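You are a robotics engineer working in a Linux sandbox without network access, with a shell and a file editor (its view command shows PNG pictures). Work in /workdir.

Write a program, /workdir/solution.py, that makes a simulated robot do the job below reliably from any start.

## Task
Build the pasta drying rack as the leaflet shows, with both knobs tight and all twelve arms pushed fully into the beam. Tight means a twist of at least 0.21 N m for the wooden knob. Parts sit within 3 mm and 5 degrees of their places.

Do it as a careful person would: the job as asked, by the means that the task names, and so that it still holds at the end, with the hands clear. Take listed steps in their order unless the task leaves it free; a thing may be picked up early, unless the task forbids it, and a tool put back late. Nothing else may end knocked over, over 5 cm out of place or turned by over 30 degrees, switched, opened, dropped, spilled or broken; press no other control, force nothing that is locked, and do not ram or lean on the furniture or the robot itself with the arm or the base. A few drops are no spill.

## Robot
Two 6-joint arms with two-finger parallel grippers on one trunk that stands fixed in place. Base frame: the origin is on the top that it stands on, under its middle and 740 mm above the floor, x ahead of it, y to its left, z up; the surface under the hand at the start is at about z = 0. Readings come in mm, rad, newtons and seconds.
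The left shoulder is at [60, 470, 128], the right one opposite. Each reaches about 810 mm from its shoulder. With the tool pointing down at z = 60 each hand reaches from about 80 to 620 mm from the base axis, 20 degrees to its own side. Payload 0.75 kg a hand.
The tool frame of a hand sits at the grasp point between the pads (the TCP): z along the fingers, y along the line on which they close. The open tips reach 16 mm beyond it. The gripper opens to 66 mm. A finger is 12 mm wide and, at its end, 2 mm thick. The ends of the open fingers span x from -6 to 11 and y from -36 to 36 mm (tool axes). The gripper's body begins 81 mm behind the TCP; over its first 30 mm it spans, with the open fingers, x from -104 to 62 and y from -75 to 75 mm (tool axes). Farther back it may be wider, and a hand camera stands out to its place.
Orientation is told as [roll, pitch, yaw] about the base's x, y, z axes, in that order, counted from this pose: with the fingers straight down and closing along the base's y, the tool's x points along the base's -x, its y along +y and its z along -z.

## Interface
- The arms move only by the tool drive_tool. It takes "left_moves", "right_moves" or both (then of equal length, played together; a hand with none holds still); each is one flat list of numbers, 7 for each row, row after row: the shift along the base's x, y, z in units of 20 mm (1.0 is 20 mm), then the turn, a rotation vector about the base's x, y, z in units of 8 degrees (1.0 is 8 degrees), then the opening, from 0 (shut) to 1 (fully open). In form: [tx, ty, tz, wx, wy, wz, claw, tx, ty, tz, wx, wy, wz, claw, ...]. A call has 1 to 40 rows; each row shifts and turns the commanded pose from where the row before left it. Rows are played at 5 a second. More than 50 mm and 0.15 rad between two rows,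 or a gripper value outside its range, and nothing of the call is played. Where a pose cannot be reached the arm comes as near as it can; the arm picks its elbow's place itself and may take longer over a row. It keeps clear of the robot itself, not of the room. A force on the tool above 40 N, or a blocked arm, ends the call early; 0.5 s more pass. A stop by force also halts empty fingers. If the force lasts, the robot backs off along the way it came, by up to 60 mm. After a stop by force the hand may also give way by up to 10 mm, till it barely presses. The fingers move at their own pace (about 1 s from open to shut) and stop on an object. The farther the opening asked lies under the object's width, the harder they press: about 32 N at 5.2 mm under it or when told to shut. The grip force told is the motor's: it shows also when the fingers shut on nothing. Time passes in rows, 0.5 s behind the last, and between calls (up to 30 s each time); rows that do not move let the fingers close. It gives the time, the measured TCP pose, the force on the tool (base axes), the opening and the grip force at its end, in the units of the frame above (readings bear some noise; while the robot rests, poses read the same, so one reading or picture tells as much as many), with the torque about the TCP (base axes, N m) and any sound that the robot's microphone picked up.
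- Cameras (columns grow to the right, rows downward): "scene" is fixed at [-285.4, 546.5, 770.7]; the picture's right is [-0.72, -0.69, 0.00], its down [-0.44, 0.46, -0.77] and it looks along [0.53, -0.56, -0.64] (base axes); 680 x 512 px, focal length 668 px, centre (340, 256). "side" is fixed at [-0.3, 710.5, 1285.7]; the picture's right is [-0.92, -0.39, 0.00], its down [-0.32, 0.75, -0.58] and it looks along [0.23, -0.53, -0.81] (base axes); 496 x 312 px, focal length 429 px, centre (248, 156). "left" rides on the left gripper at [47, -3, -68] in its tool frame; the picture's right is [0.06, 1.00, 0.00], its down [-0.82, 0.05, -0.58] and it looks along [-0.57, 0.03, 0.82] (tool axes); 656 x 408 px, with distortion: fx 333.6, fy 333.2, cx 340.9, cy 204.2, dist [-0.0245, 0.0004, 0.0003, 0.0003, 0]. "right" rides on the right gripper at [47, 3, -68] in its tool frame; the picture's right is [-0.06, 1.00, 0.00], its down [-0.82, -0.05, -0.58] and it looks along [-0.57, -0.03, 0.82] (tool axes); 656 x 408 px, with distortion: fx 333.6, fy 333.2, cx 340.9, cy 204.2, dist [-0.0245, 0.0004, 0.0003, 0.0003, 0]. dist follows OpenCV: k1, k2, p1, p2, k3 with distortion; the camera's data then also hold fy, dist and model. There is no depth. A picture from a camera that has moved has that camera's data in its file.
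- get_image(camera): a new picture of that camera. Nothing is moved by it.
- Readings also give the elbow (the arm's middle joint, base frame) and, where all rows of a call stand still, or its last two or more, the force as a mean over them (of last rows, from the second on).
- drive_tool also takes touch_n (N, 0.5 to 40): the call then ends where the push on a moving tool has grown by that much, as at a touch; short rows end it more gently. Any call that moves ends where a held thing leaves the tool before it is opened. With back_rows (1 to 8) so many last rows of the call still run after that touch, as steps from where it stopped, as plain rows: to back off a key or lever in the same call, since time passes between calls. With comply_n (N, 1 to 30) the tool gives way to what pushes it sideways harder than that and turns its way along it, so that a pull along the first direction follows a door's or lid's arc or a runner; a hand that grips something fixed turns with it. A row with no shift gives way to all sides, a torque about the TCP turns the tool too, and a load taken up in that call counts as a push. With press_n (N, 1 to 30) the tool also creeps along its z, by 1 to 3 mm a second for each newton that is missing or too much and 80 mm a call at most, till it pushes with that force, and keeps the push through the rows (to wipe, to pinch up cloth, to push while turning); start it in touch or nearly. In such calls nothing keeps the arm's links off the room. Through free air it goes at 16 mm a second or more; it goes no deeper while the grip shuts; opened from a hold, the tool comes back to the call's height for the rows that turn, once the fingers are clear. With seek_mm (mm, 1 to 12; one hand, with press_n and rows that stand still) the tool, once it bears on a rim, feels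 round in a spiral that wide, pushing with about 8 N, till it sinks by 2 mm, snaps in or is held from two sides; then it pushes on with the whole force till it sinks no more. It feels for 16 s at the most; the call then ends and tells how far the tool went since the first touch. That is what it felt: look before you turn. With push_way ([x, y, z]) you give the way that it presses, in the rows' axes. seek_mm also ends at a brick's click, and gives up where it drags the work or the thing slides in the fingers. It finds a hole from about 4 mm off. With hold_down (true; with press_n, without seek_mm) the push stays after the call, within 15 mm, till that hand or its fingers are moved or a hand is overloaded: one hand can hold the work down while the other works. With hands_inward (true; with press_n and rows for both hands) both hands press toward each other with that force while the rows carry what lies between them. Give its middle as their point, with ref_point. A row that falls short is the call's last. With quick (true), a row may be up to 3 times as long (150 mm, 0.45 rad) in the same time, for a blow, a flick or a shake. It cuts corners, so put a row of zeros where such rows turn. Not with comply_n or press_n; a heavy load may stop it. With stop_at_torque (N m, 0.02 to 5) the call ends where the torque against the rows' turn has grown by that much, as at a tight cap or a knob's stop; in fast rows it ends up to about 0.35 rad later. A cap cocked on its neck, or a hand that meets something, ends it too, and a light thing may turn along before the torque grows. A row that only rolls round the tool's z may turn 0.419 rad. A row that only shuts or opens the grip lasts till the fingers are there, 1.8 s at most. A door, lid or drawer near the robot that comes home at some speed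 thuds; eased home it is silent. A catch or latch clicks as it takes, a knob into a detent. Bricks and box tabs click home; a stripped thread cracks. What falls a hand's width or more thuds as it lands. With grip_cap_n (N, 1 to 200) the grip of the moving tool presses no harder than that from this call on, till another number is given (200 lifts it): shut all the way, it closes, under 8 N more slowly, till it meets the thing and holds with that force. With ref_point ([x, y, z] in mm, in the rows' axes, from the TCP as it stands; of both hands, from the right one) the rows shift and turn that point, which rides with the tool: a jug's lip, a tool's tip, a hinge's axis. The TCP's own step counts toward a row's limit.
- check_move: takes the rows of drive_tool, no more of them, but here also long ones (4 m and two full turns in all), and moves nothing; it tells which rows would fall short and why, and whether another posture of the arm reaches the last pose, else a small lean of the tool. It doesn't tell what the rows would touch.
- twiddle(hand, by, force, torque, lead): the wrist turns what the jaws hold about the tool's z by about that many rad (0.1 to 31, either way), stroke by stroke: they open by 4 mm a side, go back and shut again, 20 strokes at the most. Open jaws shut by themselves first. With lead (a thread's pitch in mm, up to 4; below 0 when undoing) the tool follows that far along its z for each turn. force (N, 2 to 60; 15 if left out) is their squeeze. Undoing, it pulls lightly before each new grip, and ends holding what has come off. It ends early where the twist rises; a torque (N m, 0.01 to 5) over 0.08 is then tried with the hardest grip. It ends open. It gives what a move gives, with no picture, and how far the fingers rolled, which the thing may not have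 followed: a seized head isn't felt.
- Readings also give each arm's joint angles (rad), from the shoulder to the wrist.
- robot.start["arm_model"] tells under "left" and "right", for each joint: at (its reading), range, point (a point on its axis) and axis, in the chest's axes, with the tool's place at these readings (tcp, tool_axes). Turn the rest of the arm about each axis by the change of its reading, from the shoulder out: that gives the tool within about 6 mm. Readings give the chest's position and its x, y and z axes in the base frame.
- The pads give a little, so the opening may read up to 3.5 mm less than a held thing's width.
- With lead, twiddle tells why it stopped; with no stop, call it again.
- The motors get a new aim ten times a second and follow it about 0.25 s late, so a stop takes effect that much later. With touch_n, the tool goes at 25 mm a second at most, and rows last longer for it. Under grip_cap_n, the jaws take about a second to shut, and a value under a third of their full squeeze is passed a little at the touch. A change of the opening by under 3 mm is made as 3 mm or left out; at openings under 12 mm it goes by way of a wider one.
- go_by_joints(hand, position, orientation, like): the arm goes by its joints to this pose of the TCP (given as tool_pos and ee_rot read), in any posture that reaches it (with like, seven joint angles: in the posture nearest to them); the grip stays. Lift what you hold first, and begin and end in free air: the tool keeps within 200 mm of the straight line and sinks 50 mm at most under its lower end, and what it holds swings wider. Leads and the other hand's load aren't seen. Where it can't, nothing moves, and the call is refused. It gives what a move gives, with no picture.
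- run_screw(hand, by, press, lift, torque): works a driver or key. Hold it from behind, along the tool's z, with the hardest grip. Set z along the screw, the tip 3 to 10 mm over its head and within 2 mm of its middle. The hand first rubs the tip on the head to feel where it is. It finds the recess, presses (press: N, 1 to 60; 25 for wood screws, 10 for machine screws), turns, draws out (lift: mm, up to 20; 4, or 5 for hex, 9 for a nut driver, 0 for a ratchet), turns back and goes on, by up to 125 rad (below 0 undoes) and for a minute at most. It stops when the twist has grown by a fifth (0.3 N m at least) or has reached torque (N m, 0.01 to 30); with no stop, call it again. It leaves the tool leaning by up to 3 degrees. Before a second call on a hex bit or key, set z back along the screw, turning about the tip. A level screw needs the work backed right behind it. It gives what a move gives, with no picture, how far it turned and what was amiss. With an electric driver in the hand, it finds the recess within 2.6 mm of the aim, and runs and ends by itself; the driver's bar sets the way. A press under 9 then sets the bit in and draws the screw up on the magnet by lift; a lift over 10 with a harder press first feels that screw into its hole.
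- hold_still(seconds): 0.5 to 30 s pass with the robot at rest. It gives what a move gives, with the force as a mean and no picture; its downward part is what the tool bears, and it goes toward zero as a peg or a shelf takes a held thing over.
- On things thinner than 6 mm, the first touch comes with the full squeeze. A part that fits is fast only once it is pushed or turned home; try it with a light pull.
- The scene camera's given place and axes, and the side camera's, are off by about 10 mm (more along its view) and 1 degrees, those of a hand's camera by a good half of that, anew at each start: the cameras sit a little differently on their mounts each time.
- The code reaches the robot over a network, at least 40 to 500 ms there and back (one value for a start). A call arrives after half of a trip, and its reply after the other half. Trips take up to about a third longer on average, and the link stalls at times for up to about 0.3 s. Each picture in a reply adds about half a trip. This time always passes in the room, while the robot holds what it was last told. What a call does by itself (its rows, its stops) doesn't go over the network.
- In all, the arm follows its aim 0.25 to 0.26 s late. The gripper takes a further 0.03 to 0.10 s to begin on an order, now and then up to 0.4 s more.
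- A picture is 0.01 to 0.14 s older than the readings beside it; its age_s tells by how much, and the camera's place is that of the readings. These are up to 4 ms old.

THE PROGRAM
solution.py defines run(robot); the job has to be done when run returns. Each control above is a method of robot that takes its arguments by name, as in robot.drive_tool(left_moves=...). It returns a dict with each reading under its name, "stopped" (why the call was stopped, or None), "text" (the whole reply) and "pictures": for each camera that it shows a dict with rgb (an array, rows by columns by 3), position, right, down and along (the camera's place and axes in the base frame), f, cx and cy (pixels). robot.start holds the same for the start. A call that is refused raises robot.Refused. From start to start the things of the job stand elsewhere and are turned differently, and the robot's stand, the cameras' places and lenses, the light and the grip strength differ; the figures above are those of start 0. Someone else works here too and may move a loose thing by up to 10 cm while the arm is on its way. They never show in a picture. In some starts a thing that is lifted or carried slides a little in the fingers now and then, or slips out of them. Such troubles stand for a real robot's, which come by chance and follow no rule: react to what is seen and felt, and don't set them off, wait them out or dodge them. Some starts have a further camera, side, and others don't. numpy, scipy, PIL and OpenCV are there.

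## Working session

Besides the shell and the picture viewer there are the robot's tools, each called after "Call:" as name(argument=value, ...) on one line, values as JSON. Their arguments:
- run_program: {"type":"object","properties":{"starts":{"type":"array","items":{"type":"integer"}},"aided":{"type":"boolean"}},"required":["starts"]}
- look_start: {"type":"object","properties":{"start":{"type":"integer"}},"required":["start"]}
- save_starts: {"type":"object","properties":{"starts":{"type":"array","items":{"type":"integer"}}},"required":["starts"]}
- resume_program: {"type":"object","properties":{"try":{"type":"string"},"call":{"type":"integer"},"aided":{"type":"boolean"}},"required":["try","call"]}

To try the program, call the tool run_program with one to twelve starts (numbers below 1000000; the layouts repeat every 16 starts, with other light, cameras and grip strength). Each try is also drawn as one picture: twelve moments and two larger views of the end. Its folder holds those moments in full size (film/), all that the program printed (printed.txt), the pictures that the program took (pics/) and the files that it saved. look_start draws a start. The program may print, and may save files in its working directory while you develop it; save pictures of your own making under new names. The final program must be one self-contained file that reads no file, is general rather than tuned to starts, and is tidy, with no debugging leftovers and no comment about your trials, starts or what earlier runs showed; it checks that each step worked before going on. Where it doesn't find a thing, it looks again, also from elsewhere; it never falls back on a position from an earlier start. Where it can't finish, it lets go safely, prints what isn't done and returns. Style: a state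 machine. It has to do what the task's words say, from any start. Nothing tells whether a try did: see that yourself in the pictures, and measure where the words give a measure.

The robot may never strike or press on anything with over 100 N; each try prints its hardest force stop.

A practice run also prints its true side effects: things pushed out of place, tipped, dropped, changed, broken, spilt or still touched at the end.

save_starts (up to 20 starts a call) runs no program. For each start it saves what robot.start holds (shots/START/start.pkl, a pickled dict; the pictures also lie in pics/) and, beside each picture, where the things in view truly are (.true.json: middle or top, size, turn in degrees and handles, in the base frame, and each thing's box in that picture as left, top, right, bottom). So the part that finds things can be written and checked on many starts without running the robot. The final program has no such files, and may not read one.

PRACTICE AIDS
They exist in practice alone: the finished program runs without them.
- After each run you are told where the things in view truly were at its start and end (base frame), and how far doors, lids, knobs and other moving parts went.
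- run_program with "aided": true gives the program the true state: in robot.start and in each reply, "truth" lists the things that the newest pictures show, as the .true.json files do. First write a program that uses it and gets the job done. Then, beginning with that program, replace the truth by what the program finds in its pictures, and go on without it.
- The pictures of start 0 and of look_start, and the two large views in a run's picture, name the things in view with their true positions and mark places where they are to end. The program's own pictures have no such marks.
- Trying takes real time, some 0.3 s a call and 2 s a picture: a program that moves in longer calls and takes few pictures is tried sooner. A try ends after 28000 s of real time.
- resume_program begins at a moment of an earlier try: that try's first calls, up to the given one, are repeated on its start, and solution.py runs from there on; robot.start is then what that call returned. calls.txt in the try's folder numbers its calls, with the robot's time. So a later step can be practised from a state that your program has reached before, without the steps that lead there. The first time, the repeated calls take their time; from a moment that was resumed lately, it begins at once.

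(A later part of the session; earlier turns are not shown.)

```bash
cd /workdir; cat src/j_plan.py
```

```text
from i_motion import *  # dev
from itertools import product


# ---------------------------------------------------------------- choosing grasps and places

WIDTHS = {'foot': 30, 'post': 30, 'beam': 40, 'knob': 28, 'arm': 10}
SYMMETRIES = {'foot': [pose(rz(k * np.pi)) for k in range(2)],
              'post': [pose(rx(k * np.pi / 2)) for k in range(4)],
              'beam': [pose(rz(k * np.pi) @ rx(j * np.pi)) for k in range(2) for j in range(2)],
              'knob': [pose(rz(k * np.pi / 4)) for k in range(8)],
              'arm': [pose(rz(k * np.pi) @ rx(j * np.pi / 12)) for k in range(2) for j in range(24)]}
BACKS = {'foot': (0, 0, 15), 'post': (100, 0, 0), 'beam': (0, 0, 13)}   # where parts are pushed home
FINGERTIPS = np.array([3.5, 0, 16])
WORK_PLACE = pose(rz(6 * DEG), (235, -85, 15))   # with its base here, both hands reach all of the rack
BEAM_Z = 228.0
STANDOFF = 70.0   # mm from which a hand looks at what it is about to take


class Seat:
    """A part's place in the rack: pose T in the axes of its holder, entered along `way` for `depth` mm."""

    def __init__(self, kind, holder, T, way, depth):
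        self.kind, self.holder, self.T, self.way, self.depth = kind, holder, T, way, depth
        self.part, self.hand, self.grasp, self.tight, self.done = None, None, None, False, False
        self.troubles, self.mends, self.detours = [], 0, 0

    @property
    def rest(self):
        """How the part lies once it is let go. An arm droops by the play of its hole."""
        return self.T @ shift(-66) @ pose(ry(3.5 * DEG)) @ shift(66) if self.kind == 'arm' else self.T

    @property
    def face(self):
        """The middle of the face that enters, in the part's axes."""
        return shift(*ENTRIES[self.kind][0])


def seats():
    """The rack's seats in the order of the leaflet."""
    out = [Seat('foot', 'base', pose(rz(np.pi / 2), (x, 0, 0)), -EZ, 15) for x in (SLOT_X, -SLOT_X)]
    out += [Seat('post', 'base', pose(ry(-np.pi / 2), (x, 0, 115)), -EZ, TENON) for x in (POST_X, -POST_X)]
    out += [Seat('beam', 'base', shift(z=BEAM_Z), -EZ, STUD)]
    out += [Seat('knob', 'beam', shift(x, 0, 24), -EZ, STUD - 26) for x in (POST_X, -POST_X)]
    out += [Seat('arm', 'beam', pose(rz(side * np.pi / 2), (x, side * 77, 0)), -side * EY, 18)
            for side in (1, -1) for x in ARM_XS]
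    return out


def rack_at(T):
    """The shapes and poses of the rack's large parts, with its base at T."""
    return [(SHAPES['base'], T)] + [(SHAPES[seat.kind], T @ seat.T) for seat in seats() if seat.holder == 'base']


class Plan:
    """Which hand takes which part, with its tool where in the part's axes, and where the part is to go.

    Very near its stand or far from it, a hand may have to come with a cant, by which it rolls the part."""

    def __init__(self, hand, part, grasp, goal, cost, cant=0):
        self.hand, self.part, self.grasp, self.goal, self.cost = hand, part, grasp, goal, cost
        self.cant = pose(rx(cant * DEG))

    def __lt__(self, other):
        return self.cost < other.cost

    def __bool__(self):
        return bool(np.isfinite(self.cost))


NO_PLAN = Plan(None, None, np.eye(4), None, np.inf)


# The arms are far less exact than the fits are tight. So a part is tilted till one corner or edge of it dips into
# the seat with room to spare, led sideways against the seat's wall, and only then set straight.
# For each kind: the middle of the face that enters, the corner that leads, the ways round that this can be done, and
# the steps: where that corner is (mm, z out of the seat), how the part is tilted (degrees), how it is pushed (N).
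ENTRIES = {
    'foot': ((0, 0, 0), (15, 35, 0), (0, 180), [
        ((-4, 5, 17), (-5, 12, 0), (0, 0, 0)),
        ((-4, 5, 6), (-5, 12, 0), (0, 0, 0)),
        ((-4, -1.5, 6), (-5, 12, 0), (0, 0, 0)),
        ((-4, -1.5, -3.5), (0, 12, 0), (0, 0, 0)),
        ((2, 1.5, -3.5), (0, 12, 0), (0.2, 0, 0)),
        ((2.5, -1, -3.5), (0, 12, 0), (0.2, 0, 0)),
        ((3, -1, -3.5), (-1, 0, 0), (0.2, 0, -0.5)),
        ((1.5, 0, -3.5), (0, 0, 2), (0, 0, -1)),
        ((1, 0, -3.5), (0, 0, -2), (0, 0, -1)),
        ((0.5, 0, -5), (0, 0, 0), (0, 0, -3))]),
    'post': ((-100 - TENON, 0, 0), (10, 10, 0), (0, 90, 180, 270), [
        ((-4, -4, 9), (-12, 12, 0), (0, 0, 0)),
        ((-4, -4, -4), (-12, 12, 0), (0, 0, 0)),
        ((2.5, 2.5, -4.5), (-12, 12, 0), (0.15, 0.15, -0.3)),
        ((3, 3, -4), (0, 0, 0), (0.15, 0.15, -0.3)),
        ((1.5, 1.5, -4), (0, 0, 3), (0, 0, -1)),
        ((1, 1, -4), (0, 0, -3), (0, 0, -1)),
        ((0, 0, -6), (0, 0, 0), (0, 0, -2))]),
    'beam': ((0, 0, -13), (4, 0, 0), (90, 270), [
        ((2.5, 0, 9), (0, 20, 0), (0, 0, 0)),
        ((2.5, 0, -1.5), (0, 20, 0), (0, 0, -1)),
        ((0.5, 2, -1.5), (0, 20, 0), (0, 0, -1)),
        ((-2.5, -2, -2), (0, 20, 0), (-0.2, 0, -1)),
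        ((-6, 0, -2), (0, 20, 0), (-0.3, 0, -1)),
        ((-6, 0, -3), (0, 0, 0), (-0.3, 0, -1)),
        ((-5, 0, -3.5), (0, 0, 2), (0, 0, -1)),
        ((-5, 0, -3.5), (0, 0, -2), (0, 0, -1)),
        ((0, 0, -6), (0, 0, 0), (0, 0, -2))]),
    'knob': ((0, 0, -11), (4, 0, 0), range(0, 360, 45), [
        ((2.5, 0, 9), (0, 15, 0), (0, 0, 0)),
        ((2.5, 0, -1), (0, 15, 0), (0, 0, -1)),
        ((0.5, 1.5, -1), (0, 15, 0), (0, 0, -1)),
        ((-2, -1.5, -1.5), (0, 15, 0), (-0.2, 0, -1)),
        ((-5, 0, -1.5), (0, 15, 0), (-0.2, 0, -1)),
        ((-5, 0, -2), (0, 0, 0), (-0.2, 0, -1)),
        ((0, 0, -4), (0, 0, 0), (0, 0, -2))]),
    'arm': ((-75, 0, 0), (5, 0, 0), (90,), [
        ((-3, 0, 9), (0, 15, 0), (0, 0, 0)),
        ((-3, 0, -3), (0, 15, 0), (0, 0, -1)),
        ((-1, 1.5, -4), (0, 15, 0), (0, 0, -1)),
        ((1, -1.5, -4), (0, 15, 0), (0.2, 0, -1)),
        ((2, 0, -4), (0, 15, 0), (0.2, 0, -1)),
        ((2, 0, -5), (0, 0, 0), (0.2, 0, -1)),
        ((0, 0, -8), (0, 0, 0), (0, 0, -2))])}


class Entry:
    """One way round of leading a held part into its seat."""

    def __init__(self, room, plan, seat, turn):
        self.hand, self.part, self.goal, self.seat, self.depth = plan.hand, plan.part, plan.goal, seat, seat.depth
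        self.holder, self.posts = room.all(seat.holder)[0], room.all('post')
        self.eyes, self.untouched = [self.hand], None
        face, corner, _, self.steps = ENTRIES[seat.kind]
        axes = frame(-seat.way, EY if seat.way[2] else -EZ) @ rz(turn * DEG)
        self.home = pose(axes, apply(seat.T, face)) @ shift(*corner)
        self.corner = inv(plan.goal) @ self.home

    @property
    def mouth(self):
        """Where the leading corner enters the seat. The beam has to meet the studs, however the posts lean."""
        T = self.holder.world
        if self.part.kind == 'beam':
            near, far = sorted((apply(post.T, (100 + STUD, 0, 0)) for post in self.posts), key=lambda tip: tip[0])
            T = T @ pose(rz((far - near)[1] / (2 * POST_X)), (far + near) * [0.5, 0.5, 0])
        return T @ self.home @ shift(z=self.depth)

    @property
    def yielded(self):
        """How far the seat has given way since the part first touched it."""
        return max(-between(self.untouched, self.mouth)[2], 0)

    @property
    def point(self):
        """The leading corner in the tool's axes."""
        return (self.part.T @ self.corner)[:3, 3]

    @property
    def hover(self):
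        """The tool's pose before the entry. An arm is held high, or the fingers would hide the beam."""
        return self.tool((-25, 0, 20) if self.part.kind == 'arm' else (0, 0, 30), self.steps[0][1])

    def tool(self, place, tilt=(0, 0, 0)):
        return self.mouth @ pose(rmat(np.multiply(tilt, DEG)), place) @ inv(self.part.T @ self.corner)

    def push(self, force):
        return self.mouth[:3, :3] @ force

    def offset(self):
        """Where the leading corner is, from the mouth of the seat."""
        return between(self.mouth, self.part.world @ self.corner)

    def sunk(self):
        """How deep the part is in its seat. For the beam, the stud counts that is less far in."""
        offset = self.offset()
        return -offset[2] - (POST_X * abs(offset[3]) if self.part.kind == 'beam' else 0)


def jaws(width):
    """How wide the fingers stand before they close on something of this width."""
    return min(width + 18, 2.2 * width)


def grasp_at(x, z, lean, pad):
    """The tool pose from above that leans along x and has the spot `pad` mm along its fingers at (x, 0, z)."""
    return pose(ry(np.pi - lean * DEG), (x, 0, z)) @ shift(-3, 0, -pad)


def grasps(kind, T, makeshift=False):
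    """The ways to take a part that lies at T: tool poses in the part's axes, and what speaks against each.

    Makeshift ones, with the very tips and also off its middle, only serve to lay it elsewhere."""
    ways = []
    if kind == 'knob':
        sides = [pose(rz(turn * DEG), EZ) for turn in range(0, 360, 30)] + [pose(rx(k * np.pi / 2), 3 * EZ) for k in (-1, 1)]
        tools = np.array([side @ grasp_at(0, 0, lean, 10 + 2 * makeshift) @ shift(3) for side in sides for lean in range(0, 360, 15)])
        return tools, norm((T @ tools)[:, :3, 2] + EZ, axis=1) * 2 + np.where(np.abs(T @ tools)[:, 2, 1] < 0.3, 0, np.inf)
    if kind == 'arm':
        pads = (13,) if makeshift or T[2, 3] < 13 else (9, 12)
        for x, lean, pad in product((20, 8, -4) + (55, 62) * makeshift, (35, 28, 20) + (50, 10, 0, -20) * makeshift, pads):
            cost = abs(lean - 35) / 30 + min(abs(x - 20), 24) / 15 + (pad - 9) / 6
            ways.append((grasp_at(x, max(5 + (lean > 35) / 2 - T[2, 3], 0), lean, pad), cost))
    else:
        pad = 13 if makeshift else {'foot': 12, 'post': 8, 'beam': 9}[kind]
        for face, off, lean in product(range(4), (0,) + (-25, 25, -55, 55) * makeshift, range(-50, 51, 10)):
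            height = 0
            if kind == 'foot' and face == 0:   # so high that the fingertips stay out of the slot
                height = 9 if makeshift else 11.3 + min(abs(lean), 35) / 14
            if kind != 'foot' or face == 0 or abs(off) > 50:   # clear of a foot's notch
                ways.append((pose(rx(face * np.pi / 2)) @ grasp_at(off, height, lean, pad), (lean / 40) ** 2 + abs(off) / 20))
    tools, costs = map(np.array, zip(*ways))
    return np.concatenate([tools, pose(rz(np.pi)) @ tools]), np.tile(costs, 2)


class Planner:
    """Weighs what the hands can reach. An arm that is idle is taken to make way."""

    def __init__(self, room):
        self.room = room

    def rack_is_handy(self):
        trip = between(self.room.base.world, WORK_PLACE)
        return norm(trip * [1, 1, 0, 0, 0, 110]) < 16

    def holder(self, seat):
        """The pose that a seat's holder has, or will have when the seat's turn comes."""
        part = self.room.all(seat.holder)[0]
        if seat.holder == 'beam' and part.seat is None:
            return WORK_PLACE @ shift(z=BEAM_Z)
        return WORK_PLACE if seat.kind == 'beam' and not self.rack_is_handy() else part.world

    def strain(self, hand, tools, aways, solids, gap):
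        """The cost of working at each tool pose and of coming from the pose beside it; infinite where that can't be."""
        q, away = hand.posture(tools), hand.posture(aways)
        free = np.minimum(leeway(q), leeway(away))
        reach = 2 * np.maximum(1.15 - q[:, 2], 0) + np.maximum(10 - stand_off(q), 0) / 4
        cost = np.where((free > 0) & (np.abs(q - away).max(1) < 0.9), 0.04 / (np.abs(free) + 0.05) + reach, np.inf)
        for T in self.room.shunned:
            cost += 2.5 * np.exp(-(((tools - T) * [3.5, 3.5, 3.5, 0.04]) ** 2).sum((1, 2)))
        able = np.isfinite(cost)
        if able.any():
            centres, radii = hand.balls(q[able], gap)
            room = np.minimum(solids.distance(centres, radii), solids.distance(*hand.balls(away[able], gap)) - 4)
            room[(centres[..., 2] - radii).min(1) < 0] = -1
            cost[able] += np.where(room > 0, 6 / (np.abs(room) + 3), np.inf)
        return cost

    def taking(self, hand, part, tools, to_come=()):
        """The cost of taking a part with the tool at each of these poses, once the shapes to come are there too."""
        solids, stack = self.room.obstacles([part], table=False).shapes(to_come), tools.reshape(-1, 4, 4)
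        cost = np.full(len(stack), np.inf)
        able = stack[:, 2, 2] < -0.55
        cost[able] = self.strain(hand, stack[able], stack[able] @ shift(z=-STANDOFF), solids, jaws(WIDTHS[part.kind]))
        return cost.reshape(tools.shape[:-2])

    def canting(self, hand, part, choices, makeshift=False):
        """For each grasp, the least cost of taking the part where it lies, and the cant that this needs."""
        most = {'arm': 45, 'knob': 0}.get(part.kind, 15 * makeshift)
        cants = np.arange(-most, most + 1, 7.5 if part.kind == 'arm' else 15)
        tools = np.array([part.world @ pose(rx(cant * DEG)) @ choices for cant in cants])
        cost = self.taking(hand, part, tools) + 2.5 * (cants[:, None] / max(most, 1)) ** 2
        return cost.min(0), cants[cost.argmin(0)]

    def fitting(self, hand, part, seat, choices):
        """For each grasp, the cost of bringing the part to the seat, and which way round it then sits."""
        holder, turns = self.holder(seat), np.array(SYMMETRIES[part.kind])
        tools = ((holder @ seat.T @ turns)[None] @ choices[:, None]).reshape(-1, 4, 4)
        aways = shift(*(holder[:3, :3] @ seat.way * -(seat.depth + (8 if part.kind == 'knob' else 30)))) @ tools
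        down = -tools[:, 2, 2]
        if part.kind == 'post':
            cost = np.where(down > -0.05, 3 * np.abs(down - 0.45) + 0.8 * (tools[:, 2, 0] < 0), np.inf)
        elif part.kind == 'knob':
            cost = np.where(down > 0.995, (hand.posture(tools)[:, 5] + 3) / 3, np.inf)   # a long first stroke catches the thread
        elif part.kind == 'arm':
            forward = tools[:, :3, 2] @ (holder[:3, :3] @ seat.way)
            cost = np.where((forward > 0) & (down > 0.45), 2 * tools[:, 2, 1] ** 2, np.inf)
        else:
            cost = np.where(down > 0.5, 0.0, np.inf)
        able = np.isfinite(cost)
        if able.any():
            solids = self.room.obstacles([part, self.room.all(seat.holder)[0]], table=False)
            cost[able] += self.strain(hand, tools[able], aways[able], solids, WIDTHS[part.kind] + 8)
        cost = cost.reshape(len(choices), -1)
        return cost.min(1), seat.T @ turns[cost.argmin(1)]

    def direct(self, part, seat):
        """The best plan that takes a part to its seat with one hand, if there is any."""
        choices, own = grasps(part.kind, part.world)
        best = NO_PLAN
        for hand in self.room.hands:
            cost, cants = self.canting(hand, part, choices)
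            able = np.nonzero(np.isfinite(cost))[0]
            if len(able):
                more, goals = self.fitting(hand, part, seat, choices[able])
                total = (own + cost)[able] + more
                k = total.argmin()
                best = min(best, Plan(hand, part, choices[able[k]], goals[k], total[k], cants[able[k]]))
        return best

    def entries(self, plan, seat):
        """The ways round in which the hand can lead its load into the seat, the easiest first."""
        holder = self.room.all(seat.holder)[0]
        solids, ranked = self.room.obstacles([plan.part, holder], table=False), []
        for turn in ENTRIES[seat.kind][2]:
            entry = Entry(self.room, plan, seat, turn)
            tools = np.array([entry.tool(*entry.steps[0][:2]), entry.tool((0, 0, 3))])
            ranked.append((self.strain(plan.hand, tools, np.array([entry.hover] * 2), solids, plan.hand.gap).sum(), turn, entry))
        return [entry for cost, _, entry in sorted(ranked) if np.isfinite(cost)]

    def poking(self, seat):
        """The best plan that pushes a part down in its seat with the fingertips."""
        T = self.holder(seat) @ seat.T
        tools = np.array([pose(rz(heading(self.room.base.world) + k * np.pi / 2) @ ry(np.pi + lean * DEG), apply(T, BACKS[seat.kind]))
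                          @ shift(*-FINGERTIPS) for lean in (0, 15, -15, 30, -30) for k in range(4)])
        solids, plans = self.room.obstacles([seat.part, self.room.all(seat.holder)[0]], table=False), []
        for hand in self.room.hands:
            cost = (self.strain(hand, tools, shift(z=60) @ tools, solids, 14) + 0.03 * np.arange(len(tools))
                    + travel(hand.posture(tools), hand.q) / 400)
            plans.append(Plan(hand, seat.part, inv(T) @ tools[cost.argmin()], seat.T, cost.min()))
        return min(plans)

    def dragging(self, goal):
        """The best plan that slides the rack, held low by a post, to a pose of its base."""
        base, plans = self.room.base, []
        for post in self.room.all('post'):
            choices = np.array([inv(post.T) @ shift(post.T[0, 3], 0, 48) @ pose(frame(rz(turn) @ ry(slope * DEG)[:, 0], -rz(turn)[:, 1]))
                                @ shift(-3, 0, -4) for turn in np.arange(4) * np.pi / 2 for slope in (15, 25, 35)])
            solids = self.room.obstacles([post], table=False)
            for hand in self.room.hands:
                tools = [T @ post.T @ choices for T in (base.world, goal)]
                cost = (self.strain(hand, tools[0], tools[0] @ shift(z=-STANDOFF), solids, 48)
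                        + self.strain(hand, tools[1], tools[1] @ shift(z=-STANDOFF), self.room.fixtures(), OPEN)
                        + travel(*map(hand.posture, tools)) / 200)
                plans.append(Plan(hand, post, choices[cost.argmin()], goal, cost.min()))
        return min(plans)

    def course(self, kind):
        """The poses that the rack's base has from now till parts of this kind are fitted."""
        T = self.room.base.world
        if kind in ('foot', 'post') or self.rack_is_handy():
            return [T]
        return [T @ step(t * between(T, WORK_PLACE)) for t in np.linspace(0, 1, 5)]

    def rests(self, part):
        """How a part may be laid down. One that lies on the wrong side gets a quarter turn, to be taken from another."""
        up = part.world[2, :3]
        if part.kind in ('foot', 'beam') and max(abs(up[0]), up[2]) < 0.7:
            return [pose(ry(side * np.pi / 2), (0, 0, SIZES[part.kind][0] / 2)) for side in (1, -1)]
        if part.kind == 'knob' and up[2] < 0.7:
            return RESTS['knob'][:2]
        return [RESTS[part.kind][part.kind == 'arm']]

    def spots(self, part, rest):
        """Poses at which a part could be laid down, and how cramped or remote each is."""
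        solids = self.room.obstacles([part], table=False)
        for where in self.course(part.kind):
            solids.shapes(rack_at(where))
        for where, low, high in self.room.trays:
            solids.box((-45, low, -19), (45, high, 0), where)
        grid = np.mgrid[60:500:20, -440:300:20, 0:360:30].reshape(3, -1).T
        spots = np.array([pose(rz(turn * DEG), (x, y, 0)) @ rest for x, y, turn in grid])
        balls = part.shape.balls()
        centres = balls[:, :3] @ np.swapaxes(spots[:, :3, :3], 1, 2) + spots[:, None, :3, 3]
        room = np.minimum(solids.distance(centres, balls[:, 3]), centres[..., 0].min(1) - 10)
        cost = 30 / np.maximum(room, 1) + norm(grid[:, :2] - (220, -60), axis=1) / 600
        return spots[room > 14], cost[room > 14]

    def aside(self, part, rest, seat):
        """The best plan that lays a part down out of the rack's way, from where it can be brought to the seat."""
        spots, cramp = self.spots(part, rest)
        if not len(spots):
            return NO_PLAN
        pick = np.argsort(cramp + np.random.default_rng(0).uniform(0, 1, len(spots)))[:400]
        spots, cramp, onward = spots[pick], cramp[pick], np.inf
        choices, own = grasps(part.kind, rest)
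        own[(rest @ choices)[:, 2, 2] > -0.55] = np.inf
        for hand in self.room.hands:
            if part.kind == 'knob' and rest[2, 2] < 0.7:   # it has yet to be stood up
                cost = own + np.where(choices[:, 2, 2] < -0.55, 5, np.inf)
            else:
                cost = own + self.fitting(hand, part, seat, choices)[0]
            able = np.argsort(cost)[:12]
            both = cost[able] + self.taking(hand, part, spots[:, None] @ choices[able], rack_at(self.course(part.kind)[-1]))
            onward = np.minimum(onward, both.min(1))
        choices, own = grasps(part.kind, part.world, makeshift=True)
        best = NO_PLAN
        for hand in self.room.hands:
            cost, cants = self.canting(hand, part, choices, makeshift=True)
            pairs = own + cost + (cramp + onward)[:, None]
            if pairs.min() < best.cost:
                pairs[leeway(hand.posture(spots[:, None] @ choices)) < 0] = np.inf
                where, how = np.unravel_index(np.argsort(pairs, axis=None)[:2500], pairs.shape)
                total = pairs[where, how] + self.taking(hand, part, spots[where] @ choices[how])
                k = total.argmin()
                best = min(best, Plan(hand, part, choices[how[k]], spots[where[k]], total[k], cants[how[k]]))
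        return best
```

```bash
cd /workdir; cat src/a_geometry.py src/b_shapes.py src/c_match.py
```

```text
import cv2
import numpy as np
from scipy.spatial.transform import Rotation


# ---------------------------------------------------------------- geometry

EX, EY, EZ = np.eye(3)
DEG = np.pi / 180
norm = np.linalg.norm


def rx(a):
    c, s = np.cos(a), np.sin(a)
    return np.array([[1, 0, 0], [0, c, -s], [0, s, c]])


def ry(a):
    c, s = np.cos(a), np.sin(a)
    return np.array([[c, 0, s], [0, 1, 0], [-s, 0, c]])


def rz(a):
    c, s = np.cos(a), np.sin(a)
    return np.array([[c, -s, 0], [s, c, 0], [0, 0, 1]])


def rvec(R):
    axis = 0.5 * np.array([R[2, 1] - R[1, 2], R[0, 2] - R[2, 0], R[1, 0] - R[0, 1]])
    s, c = np.sqrt(axis @ axis), 0.5 * (R[0, 0] + R[1, 1] + R[2, 2] - 1)
    if c < -0.99:
        return Rotation.from_matrix(R).as_rotvec()
    return axis if s < 1e-9 else axis * (np.arctan2(s, c) / s)


def rmat(v):
    return cv2.Rodrigues(np.array(v, float))[0]


def skew(v):
    return np.array([[0, -v[2], v[1]], [v[2], 0, -v[0]], [-v[1], v[0], 0]])


def unit(v):
    return np.asarray(v, float) / max(norm(v), 1e-9)


def wrap(a, period=2 * np.pi):
    return (a + period / 2) % period - period / 2


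def pose(R=None, p=(0, 0, 0)):
    T = np.eye(4)
    if R is not None:
        T[:3, :3] = R
    T[:3, 3] = p
    return T


def shift(x=0.0, y=0.0, z=0.0):
    return pose(None, (x, y, z))


def inv(T):
    return pose(T[:3, :3].T, -T[:3, :3].T @ T[:3, 3])


def apply(T, points):
    return np.asarray(points, float) @ T[:3, :3].T + T[:3, 3]


def step(xi):
    """The pose change that a six-vector (shift, rotation vector) stands for."""
    return pose(rmat(xi[3:]), xi[:3])


def between(A, B):
    """The six-vector, in the axes of pose A, that leads from A to B."""
    return np.concatenate([A[:3, :3].T @ (B[:3, 3] - A[:3, 3]), rvec(A[:3, :3].T @ B[:3, :3])])


def adjoint(T):
    """Carries small six-vectors from the axes of T to those that T is given in."""
    A = np.zeros((6, 6))
    A[:3, :3] = A[3:, 3:] = T[:3, :3]
    A[:3, 3:] = skew(T[:3, 3]) @ T[:3, :3]
    return A


def spread(mm, degrees):
    """A pose covariance from standard deviations."""
    return np.diag(np.concatenate([np.ones(3) * mm, np.ones(3) * degrees * DEG]) ** 2)


def about(T, covariance):
    """A pose covariance given at T, in the axes that T is given in."""
    return adjoint(T) @ covariance @ adjoint(T).T


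def heading(T):
    return np.arctan2(T[1, 0], T[0, 0])
from a_geometry import *  # dev


# ---------------------------------------------------------------- the parts' shapes

class Shape:
    """Edges to look for, and solids that hide things, in a part's own axes."""

    def __init__(self):
        self.lines = []   # from, to, the normals of the two faces, the way to the darker side
        self.rings = []   # centre, outward axis, radius, the slopes of the two faces, whether it rims a dark hole
        self.cones = []   # from, to, the radius at either
        self.rods = []    # from, to, radius
        self.boxes = []   # low corner, high corner

    def line(self, a, b, n1, n2, dark=(0, 0, 0)):
        self.lines.append(np.array([a, b, n1, n2, dark], float))

    def box(self, low, high):
        self.boxes.append(np.array([low, high], float))

    def prism(self, outline, half):
        """Edges of a counter-clockwise (x, z) outline drawn out along y."""
        points = [np.array([x, 0, z], float) for x, z in outline]
        sides = list(zip(points, points[1:] + points[:1]))
        normals = [unit(np.cross(EY, b - a)) for a, b in sides]
        for i, (a, b) in enumerate(sides):
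            self.line(a - half * EY, a + half * EY, normals[i], normals[i - 1])
            for s in (-1, 1):
                self.line(a + s * half * EY, b + s * half * EY, normals[i], s * EY)

    def block(self, x0, x1, half, z0, z1):
        self.prism([(x0, z0), (x1, z0), (x1, z1), (x0, z1)], half)
        self.box((x0, -half, z0), (x1, half, z1))

    def ring(self, centre, axis, radius, slopes=(0, 90), hole=False):
        self.rings.append((np.array(centre, float), np.array(axis, float), radius, np.multiply(slopes, DEG), hole))

    def rod(self, a, b, radius, bevel):
        a, b = np.array(a, float), np.array(b, float)
        self.rods.append((a, b, radius))
        self.cones.append((a, b, radius, radius))
        self.ring(a, unit(a - b), radius - bevel)
        self.ring(b, unit(b - a), radius - bevel)

    def balls(self):
        """Rows of x, y, z and radius that roughly fill the shape."""
        out = []
        for low, high in self.boxes:
            radius = min(high - low) / 2
            counts = np.ceil((high - low - 2 * radius) / (1.6 * radius) - 0.01).astype(int) + 1
            grid = np.meshgrid(*[np.linspace(a + radius, b - radius, n) for a, b, n in zip(low, high, counts)])
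            out += [(*p, 1.25 * radius) for p in np.reshape(grid, (3, -1)).T]
        for a, b, radius in self.rods:
            inset = min(radius, norm(b - a) / 2) * unit(b - a)
            out += [(*p, 1.2 * radius) for p in np.linspace(a + inset, b - inset, int(norm(b - a) / 14) + 1)]
        return np.array(out)


# Long parts lie along their own x. Outer sizes are those that show, a little inside the rounded edges.
SLOT_X, POST_X = 105.0, 46.0
ARM_XS = (-115.0, -69.0, -23.0, 23.0, 69.0, 115.0)
TENON, STUD = 22.0, 40.0


def base_shape():
    s = Shape()
    a, b, end, m = SLOT_X - 15.35, SLOT_X + 15.2, 134.2, 10.05
    s.prism([(-end, -14.3), (end, -14.3), (end, 15), (b, 15), (b, 0.4), (a, 0.4), (a, 15),
             (-a, 15), (-a, 0.4), (-b, 0.4), (-b, 15), (-end, 15)], 34.7)
    for x0, x1, top in ((-end, end, 0.4), (-a, a, 15), (b, end, 15), (-end, -b, 15)):
        s.box((x0, -34.7, -14.3), (x1, 34.7, top))
    for x in (-POST_X, POST_X):
        for out in (EX, EY, -EX, -EY):
            middle, along = np.array([x, 0, 15]) + m * out, np.cross(EZ, out)
            s.line(middle - m * along, middle + m * along, EZ, EZ, -out)
    return s


def foot_shape():
    s = Shape()
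    n, end, low, high = 35.4, 79.7, -14.3, 14.7
    s.prism([(-end, low), (-n, low), (-n, -0.6), (n, -0.6), (n, low), (end, low), (end, high), (-end, high)], 14.55)
    for x0, x1, bottom in ((-end, end, -0.6), (-end, -n, low), (n, end, low)):
        s.box((x0, -14.55, bottom), (x1, 14.55, high))
    return s


def post_shape():
    s = Shape()
    s.block(-99.7, 99.7, 14.7, -14.7, 14.7)
    s.block(-100 - TENON, -99.7, 9.85, -9.85, 9.85)
    s.rod((99.7, 0, 0), (99.7 + STUD, 0, 0), 3.8, 0.7)
    return s


def beam_shape():
    s = Shape()
    s.block(-134.7, 134.7, 19.45, -12.7, 12.4)
    for side in (-1, 1):
        for x in (-POST_X, POST_X):
            s.ring((x, 0, 12.9 * side), side * EZ, 4.35, hole=True)
        for x in ARM_XS:
            s.ring((x, 20.2 * side, 0), side * EY, 4.95, hole=True)
    return s


def knob_shape():
    s = Shape()
    s.rods.append((-11 * EZ, 11 * EZ, 14.0))
    s.cones += [(-11 * EZ, 9.5 * EZ, 14.0, 14.0), (11.5 * EZ, 16.8 * EZ, 13.2, 7.0)]
    s.ring(-11 * EZ, -EZ, 13.9)
    s.ring(-11 * EZ, -EZ, 4.2, hole=True)
    for z, radius, slopes in ((9.5, 14.0, (0, 22)), (11.5, 13.2, (22, 49)), (16.8, 7.0, (49, 90))):
        s.ring(z * EZ, EZ, radius, slopes)
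    return s


def arm_shape():
    s = Shape()
    s.rod((-75, 0, 0), (75, 0, 0), 4.9, 0.4)
    return s


def leaflet_shape():
    """The sheet, leaning back from its lower edge."""
    s = Shape()
    half, top = 210 * EY, np.array([148.5, 0, 257])
    front = unit(np.cross(top, EY))
    for a, b, dark in ((-half, half, -top), (half, half + top, EY), (-half, top - half, -EY), (top - half, top + half, top)):
        s.line(a + 2 * EZ, b + 2 * EZ, front, front, dark)
    return s


def finger_shape(gap):
    """The straight edges that the fingers show to their own camera, in tool axes."""
    s = Shape()
    for side in (-1, 1):
        for a, b, dark in (((8.78, 1.85, 15.4), (16.99, 20.39, -26.1), (0, -side, -1)),
                           ((0.0, -0.05, 15.85), (7.8, -0.05, 15.85), (0, side, 0)),
                           ((-1.36, -0.06, 15.4), (-19.12, 4.93, -33.1), (0, side, 0))):
            s.line(*[(x, side * (gap / 2 + y), z) for x, y, z in (a, b)], EX, EX, dark)
    return s


SHAPES = {'base': base_shape(), 'foot': foot_shape(), 'post': post_shape(), 'beam': beam_shape(),
          'knob': knob_shape(), 'arm': arm_shape(), 'leaflet': leaflet_shape()}
from b_shapes import *  # dev


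# ---------------------------------------------------------------- fitting shapes to pictures

class View:
    """A picture freed of lens distortion, with maps of its edges."""

    BINS = 8

    def __init__(self, picture):
        self.f = float(picture['f'])
        self.centre = np.array([picture['cx'], picture['cy']], float) - 0.5
        rgb = np.ascontiguousarray(picture['rgb'], dtype=np.uint8)
        self.h, self.w = rgb.shape[:2]
        if picture.get('dist') is not None:
            ideal = np.array([[self.f, 0, self.centre[0]], [0, self.f, self.centre[1]], [0, 0, 1]])
            real = ideal.copy()
            real[1, 1] = picture.get('fy', self.f)
            maps = cv2.initUndistortRectifyMap(real, np.array(picture['dist'], float), None, ideal,
                                               (self.w, self.h), cv2.CV_32FC1)
            rgb = cv2.remap(rgb, *maps, cv2.INTER_CUBIC, borderMode=cv2.BORDER_REPLICATE)
        self.rgb = rgb
        self.given = pose(Rotation.from_matrix(
            np.array([picture['right'], picture['down'], picture['along']], float).T).as_matrix(), picture['position'])
        self.smooth = cv2.GaussianBlur(rgb.astype(np.float32), (0, 0), 0.7)
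        self.floor = 0.2 * float(np.percentile(self.smooth[::4, ::4], 80)) + 2
        self.hidden = np.zeros((self.h, self.w), bool)
        self.maps = {}

    def project(self, points):
        return points[..., :2] / np.maximum(points[..., 2:], 1.0) * self.f + self.centre

    def shows(self, pixels, border=4):
        u, v = np.round(pixels).astype(int).T
        inside = (u >= border) & (u < self.w - border) & (v >= border) & (v < self.h - border)
        return inside & ~self.hidden[np.clip(v, 0, self.h - 1), np.clip(u, 0, self.w - 1)]

    def profiles(self, outline, offsets):
        """The colours at these offsets across each point of an outline."""
        normals, tangents = outline.normals[:, None, None], outline.normals[:, None, None, ::-1] * [1, -1]
        grid = outline.pixels[:, None, None] + offsets[:, None, None] * normals + np.array([[-1.4], [0], [1.4]]) * tangents
        found = cv2.remap(self.smooth, grid.reshape(len(grid), -1, 2).astype(np.float32), None, cv2.INTER_CUBIC,
                          borderMode=cv2.BORDER_REPLICATE)
        return found.reshape(grid.shape[:-1] + (3,)).mean(2)

    def edge_map(self, reach):
        """For each edge direction, how strong an edge lies within about `reach` pixels."""
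        if not self.maps:
            tone = np.log(cv2.GaussianBlur(self.smooth, (0, 0), 0.8) + self.floor)
            gx, gy = (cv2.Sobel(tone, cv2.CV_32F, *d, scale=1 / 8) for d in ((1, 0), (0, 1)))
            xx, yy, xy = (gx * gx).mean(2), (gy * gy).mean(2), (gx * gy).mean(2)
            power = np.hypot(xx - yy, 2 * xy) + 1e-12
            strength = power / (power + 0.02 ** 2) * np.sqrt(power / cv2.dilate(power, np.ones((3, 3))))
            strength[self.hidden] = 0
            cos2, sin2 = (xx - yy) / power, 2 * xy / power
            self.maps[0] = [(strength * np.maximum(cos2 * np.cos(a) + sin2 * np.sin(a), 0) ** 4).astype(np.float32)
                            for a in np.arange(self.BINS) * 2 * np.pi / self.BINS]
        if reach not in self.maps:
            kernel = np.ones((reach // 2 * 2 + 1,) * 2)
            stack = np.array([cv2.GaussianBlur(cv2.dilate(m, kernel), (0, 0), 0.5 * reach) for m in self.maps[0]])
            stack[:, self.hidden] = stack[:, [0, -1], :] = stack[:, :, [0, -1]] = 0.3
            self.maps[reach] = stack
        return self.maps[reach]

    def edges_near(self, outline, reach):
        """Offsets and strengths of the edges beside each point of an outline."""
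        offsets = np.arange(-reach - 1, reach + 1.01, 0.5)
        profile = self.profiles(outline, offsets)
        slope = profile[:, 2:] - profile[:, :-2]
        size = np.sqrt((slope ** 2).mean(2))
        size[slope.sum(2) * outline.polarity[:, None] > 0] = 0
        before, here, after = size[:, :-2], size[:, 1:-1], size[:, 2:]
        place = offsets[2:-2] + 0.25 * (after - before) / np.maximum(2 * here - before - after, 1e-6)
        contrast = ((slope[:, 1:-1] / (profile[:, 2:-2] + self.floor)) ** 2).mean(2)
        peak = (here > before) & (here >= after)
        return np.where(peak, place, 99.0), peak * contrast / (contrast + 0.025 ** 2)

    def bears_out(self, outline):
        """Which points of an outline lie on a step in colour that their neighbours share, unlike mere grain."""
        offsets, order = np.arange(-6, 6.01, 0.5), np.arange(outline.count)
        near = (outline.edge[:, None] == outline.edge) & (np.abs(order[:, None] - order) <= 2)
        profile = np.tensordot(near / near.sum(1, keepdims=True), np.log(np.abs(self.profiles(outline, offsets)) + self.floor), 1)
        size = np.sqrt(((profile[:, 4:] - profile[:, :-4]) ** 2).mean(2))
        peak = size[:, 1:-1] >= np.maximum(np.maximum(size[:, :-2], size[:, 2:]), 0.045)
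        return (peak & (np.abs(offsets[3:-3]) < 1.3 + 1.5 * outline.bias[:, None])).any(1)


def blocked(shape, eye, points, slack=0.6):
    """Whether the shape's solids stand between the eye and each point (all in the shape's axes)."""
    rays = points - eye
    rays[np.abs(rays) < 1e-9] = 1e-9
    out = np.zeros(len(points), bool)
    for low, high in shape.boxes:
        t0, t1 = (low + slack - eye) / rays, (high - slack - eye) / rays
        enter, leave = np.minimum(t0, t1).max(1), np.maximum(t0, t1).min(1)
        out |= (enter < leave) & (enter < 1) & (leave > 0)
    for a, b, radius in shape.rods:
        axis = unit(b - a)
        along, start = rays @ axis + 1e-9, (eye - a) @ axis
        across, offset = rays - along[:, None] * axis, eye - a - start * axis
        qa, qb = (across ** 2).sum(1) + 1e-9, across @ offset
        root = np.sqrt(np.maximum(qb ** 2 - qa * (offset @ offset - (radius - slack) ** 2), 0))
        t0, t1 = (slack - start) / along, (norm(b - a) - slack - start) / along
        enter = np.maximum((-qb - root) / qa, np.minimum(t0, t1))
        leave = np.minimum((-qb + root) / qa, np.maximum(t0, t1))
        out |= (enter < leave) & (enter < 1) & (leave > 0)
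    return out


def outline_points(shape, eye, f, spacing=4.0):
    """Points on the edges that face the eye: places, tangents, dark sides and edge numbers."""
    groups = []

    def straight(a, b, dark):
        ra, rb = norm(a - eye), norm(b - eye)
        count = min(int(norm((a - eye) / ra - (b - eye) / rb) * f / spacing), 70)
        if count >= 1:
            t = (np.arange(count) + 1) / (count + 1)
            t = t * ra / (t * ra + (1 - t) * rb)
            groups.append((a + t[:, None] * (b - a), np.tile(unit(b - a), (count, 1)), np.tile(dark, (count, 1))))

    for a, b, n1, n2, dark in shape.lines:
        if max(n1 @ (eye - a), n2 @ (eye - a)) >= 0:
            straight(a, b, dark)
    for a, b, ra, rb in shape.cones:
        axis = unit(b - a)
        height = (eye - a) @ axis
        toward = eye - a - height * axis
        lean = (ra + (rb - ra) * height / norm(b - a)) / max(norm(toward), 1e-6)
        if abs(lean) < 1:
            for s in (-1, 1):
                out = lean * unit(toward) + s * np.sqrt(1 - lean ** 2) * skew(axis) @ unit(toward)
                straight(a + ra * out, b + rb * out, np.zeros(3))
    for centre, axis, radius, slopes, hole in shape.rings:
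        if hole and axis @ unit(eye - centre) < 0.2:
            continue
        count = int(np.clip(2 * np.pi * radius * f / norm(eye - centre) / 3, 8, 48))
        angle = np.arange(count) * 2 * np.pi / count
        u = unit(skew(axis) @ [0.6, 0.5, 0.62])
        out = np.outer(np.cos(angle), u) + np.outer(np.sin(angle), skew(axis) @ u)
        one, two = (np.cos(s) * (out @ (eye - centre) - radius) + np.sin(s) * axis @ (eye - centre) > 0 for s in slopes)
        out = out[one | two if slopes[1] - slopes[0] > 1 else one ^ two]   # a blunt edge shows only in the outline
        groups.append((centre + radius * out, out @ skew(axis).T, -out * hole))
    if not groups:
        return np.zeros((0, 3)), np.zeros((0, 3)), np.zeros((0, 3)), np.zeros(0, int)
    points, tangents, dark = (np.concatenate(part) for part in zip(*groups))
    return points, tangents, dark, np.repeat(np.arange(len(groups)), [len(g[0]) for g in groups])


class Outline:
    """The visible edge points of a shape at pose T in a camera's axes, and how they move with T."""

    def __init__(self, view, shape, T, others=()):
        eye = inv(T)[:3, 3]
        points, tangents, dark, edge = outline_points(shape, eye, view.f)
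        seen = apply(T, points)
        keep = (seen[:, 2] > 25) & view.shows(view.project(seen)) & ~blocked(shape, eye, points)
        for other, back in others:
            keep[keep] = ~blocked(other, back[:3, 3], apply(back, seen[keep]), 0.2)
        self.points, self.edge, seen = points[keep], edge[keep], seen[keep]
        self.count = len(seen)
        crosswise = (np.abs(points[:, 0]) > 70) & (np.abs(tangents[:, 0]) < 0.1)
        self.end = (np.sign(points[:, 0]) * np.where(dark.any(1), np.abs(points[:, 2]) > 12, crosswise))[keep]
        self.pixels = view.project(seen)
        self.bias = np.hypot(0.22, 0.13 * view.f / seen[:, 2])   # pixels by which a whole edge may show amiss
        lens = np.zeros((self.count, 2, 3))
        lens[:, 0, 0] = lens[:, 1, 1] = view.f / seen[:, 2]
        lens[:, :, 2] = -view.f * seen[:, :2] / seen[:, 2:] ** 2
        lens = lens @ T[:3, :3]
        self.motion = np.concatenate([lens, np.cross(self.points[:, None], lens)], 2)
        along = np.einsum('nij,nj->ni', lens, tangents[keep])
        self.normals = along[:, ::-1] * [-1, 1] / np.maximum(norm(along, axis=1, keepdims=True), 1e-9)
        self.polarity = np.sign(np.einsum('ni,nij,nj->n', self.normals, lens, dark[keep]))
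        self.jacobian = np.einsum('ni,nij->nj', self.normals, self.motion)


class Fit:
    """A fitted pose T, with the measurement `rows @ xi = values` about it.

    `support` is the share of the outline that lies on any edge, however faint. `proof` is the share that the picture
    bears out, and `ends` the same for each end in view of a long part, which alone tell a slide along it."""

    def __init__(self, T, rows=None, values=None, count=0, support=0.0, score=-np.inf):
        self.T, self.rows, self.values = T, rows, values
        self.count, self.support, self.score, self.proof, self.ends = count, support, score, 0.0, []

    def proven(self, whole, ends=0.0):
        return self.proof > whole and min(self.ends, default=1) >= ends


def root(covariance):
    values, vectors = np.linalg.eigh(covariance)
    return vectors * np.sqrt(np.maximum(values, 1e-14))


def search(view, shape, T, covariance, others, rng, keep=3):
    """The best distinct poses of an annealed random search within the covariance."""
    outline = Outline(view, shape, T, others)
    if outline.count < 8:
        return []
    pick = rng.permutation(outline.count)[:220]
    scale = root(covariance)
    motion = (outline.motion[pick] @ scale).reshape(-1, 6)
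    _, sizes, axes = np.linalg.svd(motion / np.sqrt(len(pick)), full_matrices=False)
    if sizes[0] < 1.0:
        return []
    scale, motion = scale @ axes.T, (motion @ axes.T).astype(np.float32)
    normals = outline.normals[pick]
    bins = np.round(np.arctan2(normals[:, 1], normals[:, 0]) / np.pi * View.BINS).astype(int) % View.BINS
    origin = (outline.pixels[pick] + 0.5).astype(np.float32)
    tries = rng.normal(size=(3000 if sizes[0] > 8 else 800, 6)) * np.where(sizes > 1, 1.3, 0.5)
    for reach in [r for r in (12, 6, 6, 3, 3, 1, 1) if r <= max(sizes[0], 3)]:
        pixels = (origin + (tries.astype(np.float32) @ motion.T).reshape(len(tries), -1, 2)).astype(np.int32)
        votes = view.edge_map(reach)[bins, np.clip(pixels[..., 1], 0, view.h - 1),
                                     np.clip(pixels[..., 0], 0, view.w - 1)].mean(1)
        ranked = tries[np.argsort(0.004 * (tries ** 2).sum(1) - votes)[:300]]
        best = []
        while len(ranked) and len(best) < 10:
            best.append(ranked[0])
            ranked = ranked[norm((ranked - ranked[0]) * sizes, axis=1) > max(reach, 3)]
        jitter = rng.normal(size=(len(best), 70, 6)) * np.minimum(0.5 * reach / sizes, 0.5)
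        jitter[:, 0] = 0
        tries = (np.array(best)[:, None] + jitter).reshape(-1, 6)
    return [T @ step(scale @ z) for z in best[:keep]]


def refine(view, shape, start, expected, covariance, others):
    """Draws the shape's edges onto the picture's, from a pose within a few pixels."""
    T, pull = start, np.linalg.inv(covariance)
    for reach, widths in ((7, (3.0, 2.2, 1.6)), (4, (1.5, 1.1, 0.9)), (3, (0.8, 0.7, 0.7))):
        outline = Outline(view, shape, T, others)
        if outline.count < 8:
            return Fit(T)
        places, strengths = view.edges_near(outline, reach)
        J, xi, prior = outline.jacobian, np.zeros(6), between(T, expected)
        for width in widths:
            votes = strengths ** 2 * np.exp(-0.5 * ((places - (J @ xi)[:, None]) / width) ** 2)
            total = votes.sum(1)
            aim, trust = (votes * places).sum(1) / (total + 1e-12), total / (total + 0.1)
            shared = np.bincount(outline.edge, trust)[outline.edge]
            weight = trust / (0.45 ** 2 + outline.bias ** 2 * shared)
            xi = np.linalg.solve(J.T @ (weight[:, None] * J) + pull, J.T @ (weight * aim) + pull @ prior)
        T = T @ step(xi)
    hit = (strengths * np.exp(-0.5 * (places - (J @ xi)[:, None]) ** 2 / (0.9 + 2 * outline.bias[:, None] ** 2))).max(1)
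    support = float(np.minimum(hit / 0.5, 1).mean())
    off = between(expected, T)
    fit = Fit(T, np.sqrt(weight)[:, None] * J, np.sqrt(weight) * (aim - J @ xi), outline.count, support,
              (support + hit.mean() - 0.6) * outline.count / (outline.count + 25) - 0.006 * off @ pull @ off)
    fit.outline, fit.residual, fit.trust, fit.hit = outline, aim - J @ xi, trust, hit  # dev
    return fit


def match(view, shape, expected, covariance, others=()):
    """The pose of a shape in a camera's axes that suits both the picture and the expectation."""
    starts = search(view, shape, expected, covariance, others, np.random.default_rng(0))
    fits = [refine(view, shape, start, expected, covariance, others) for start in starts + [expected]]
    fit = max(fits, key=lambda fit: fit.score)
    outline = Outline(view, shape, fit.T, others)
    if fit.count and outline.count:
        shown = view.bears_out(outline)
        fit.proof = shown.mean()
        fit.ends = [shown[outline.end == end].mean() for end in (-1, 1) if np.sum(outline.end == end) > 2]
        fit.outline, fit.hit = outline, shown  # dev
    return fit
```

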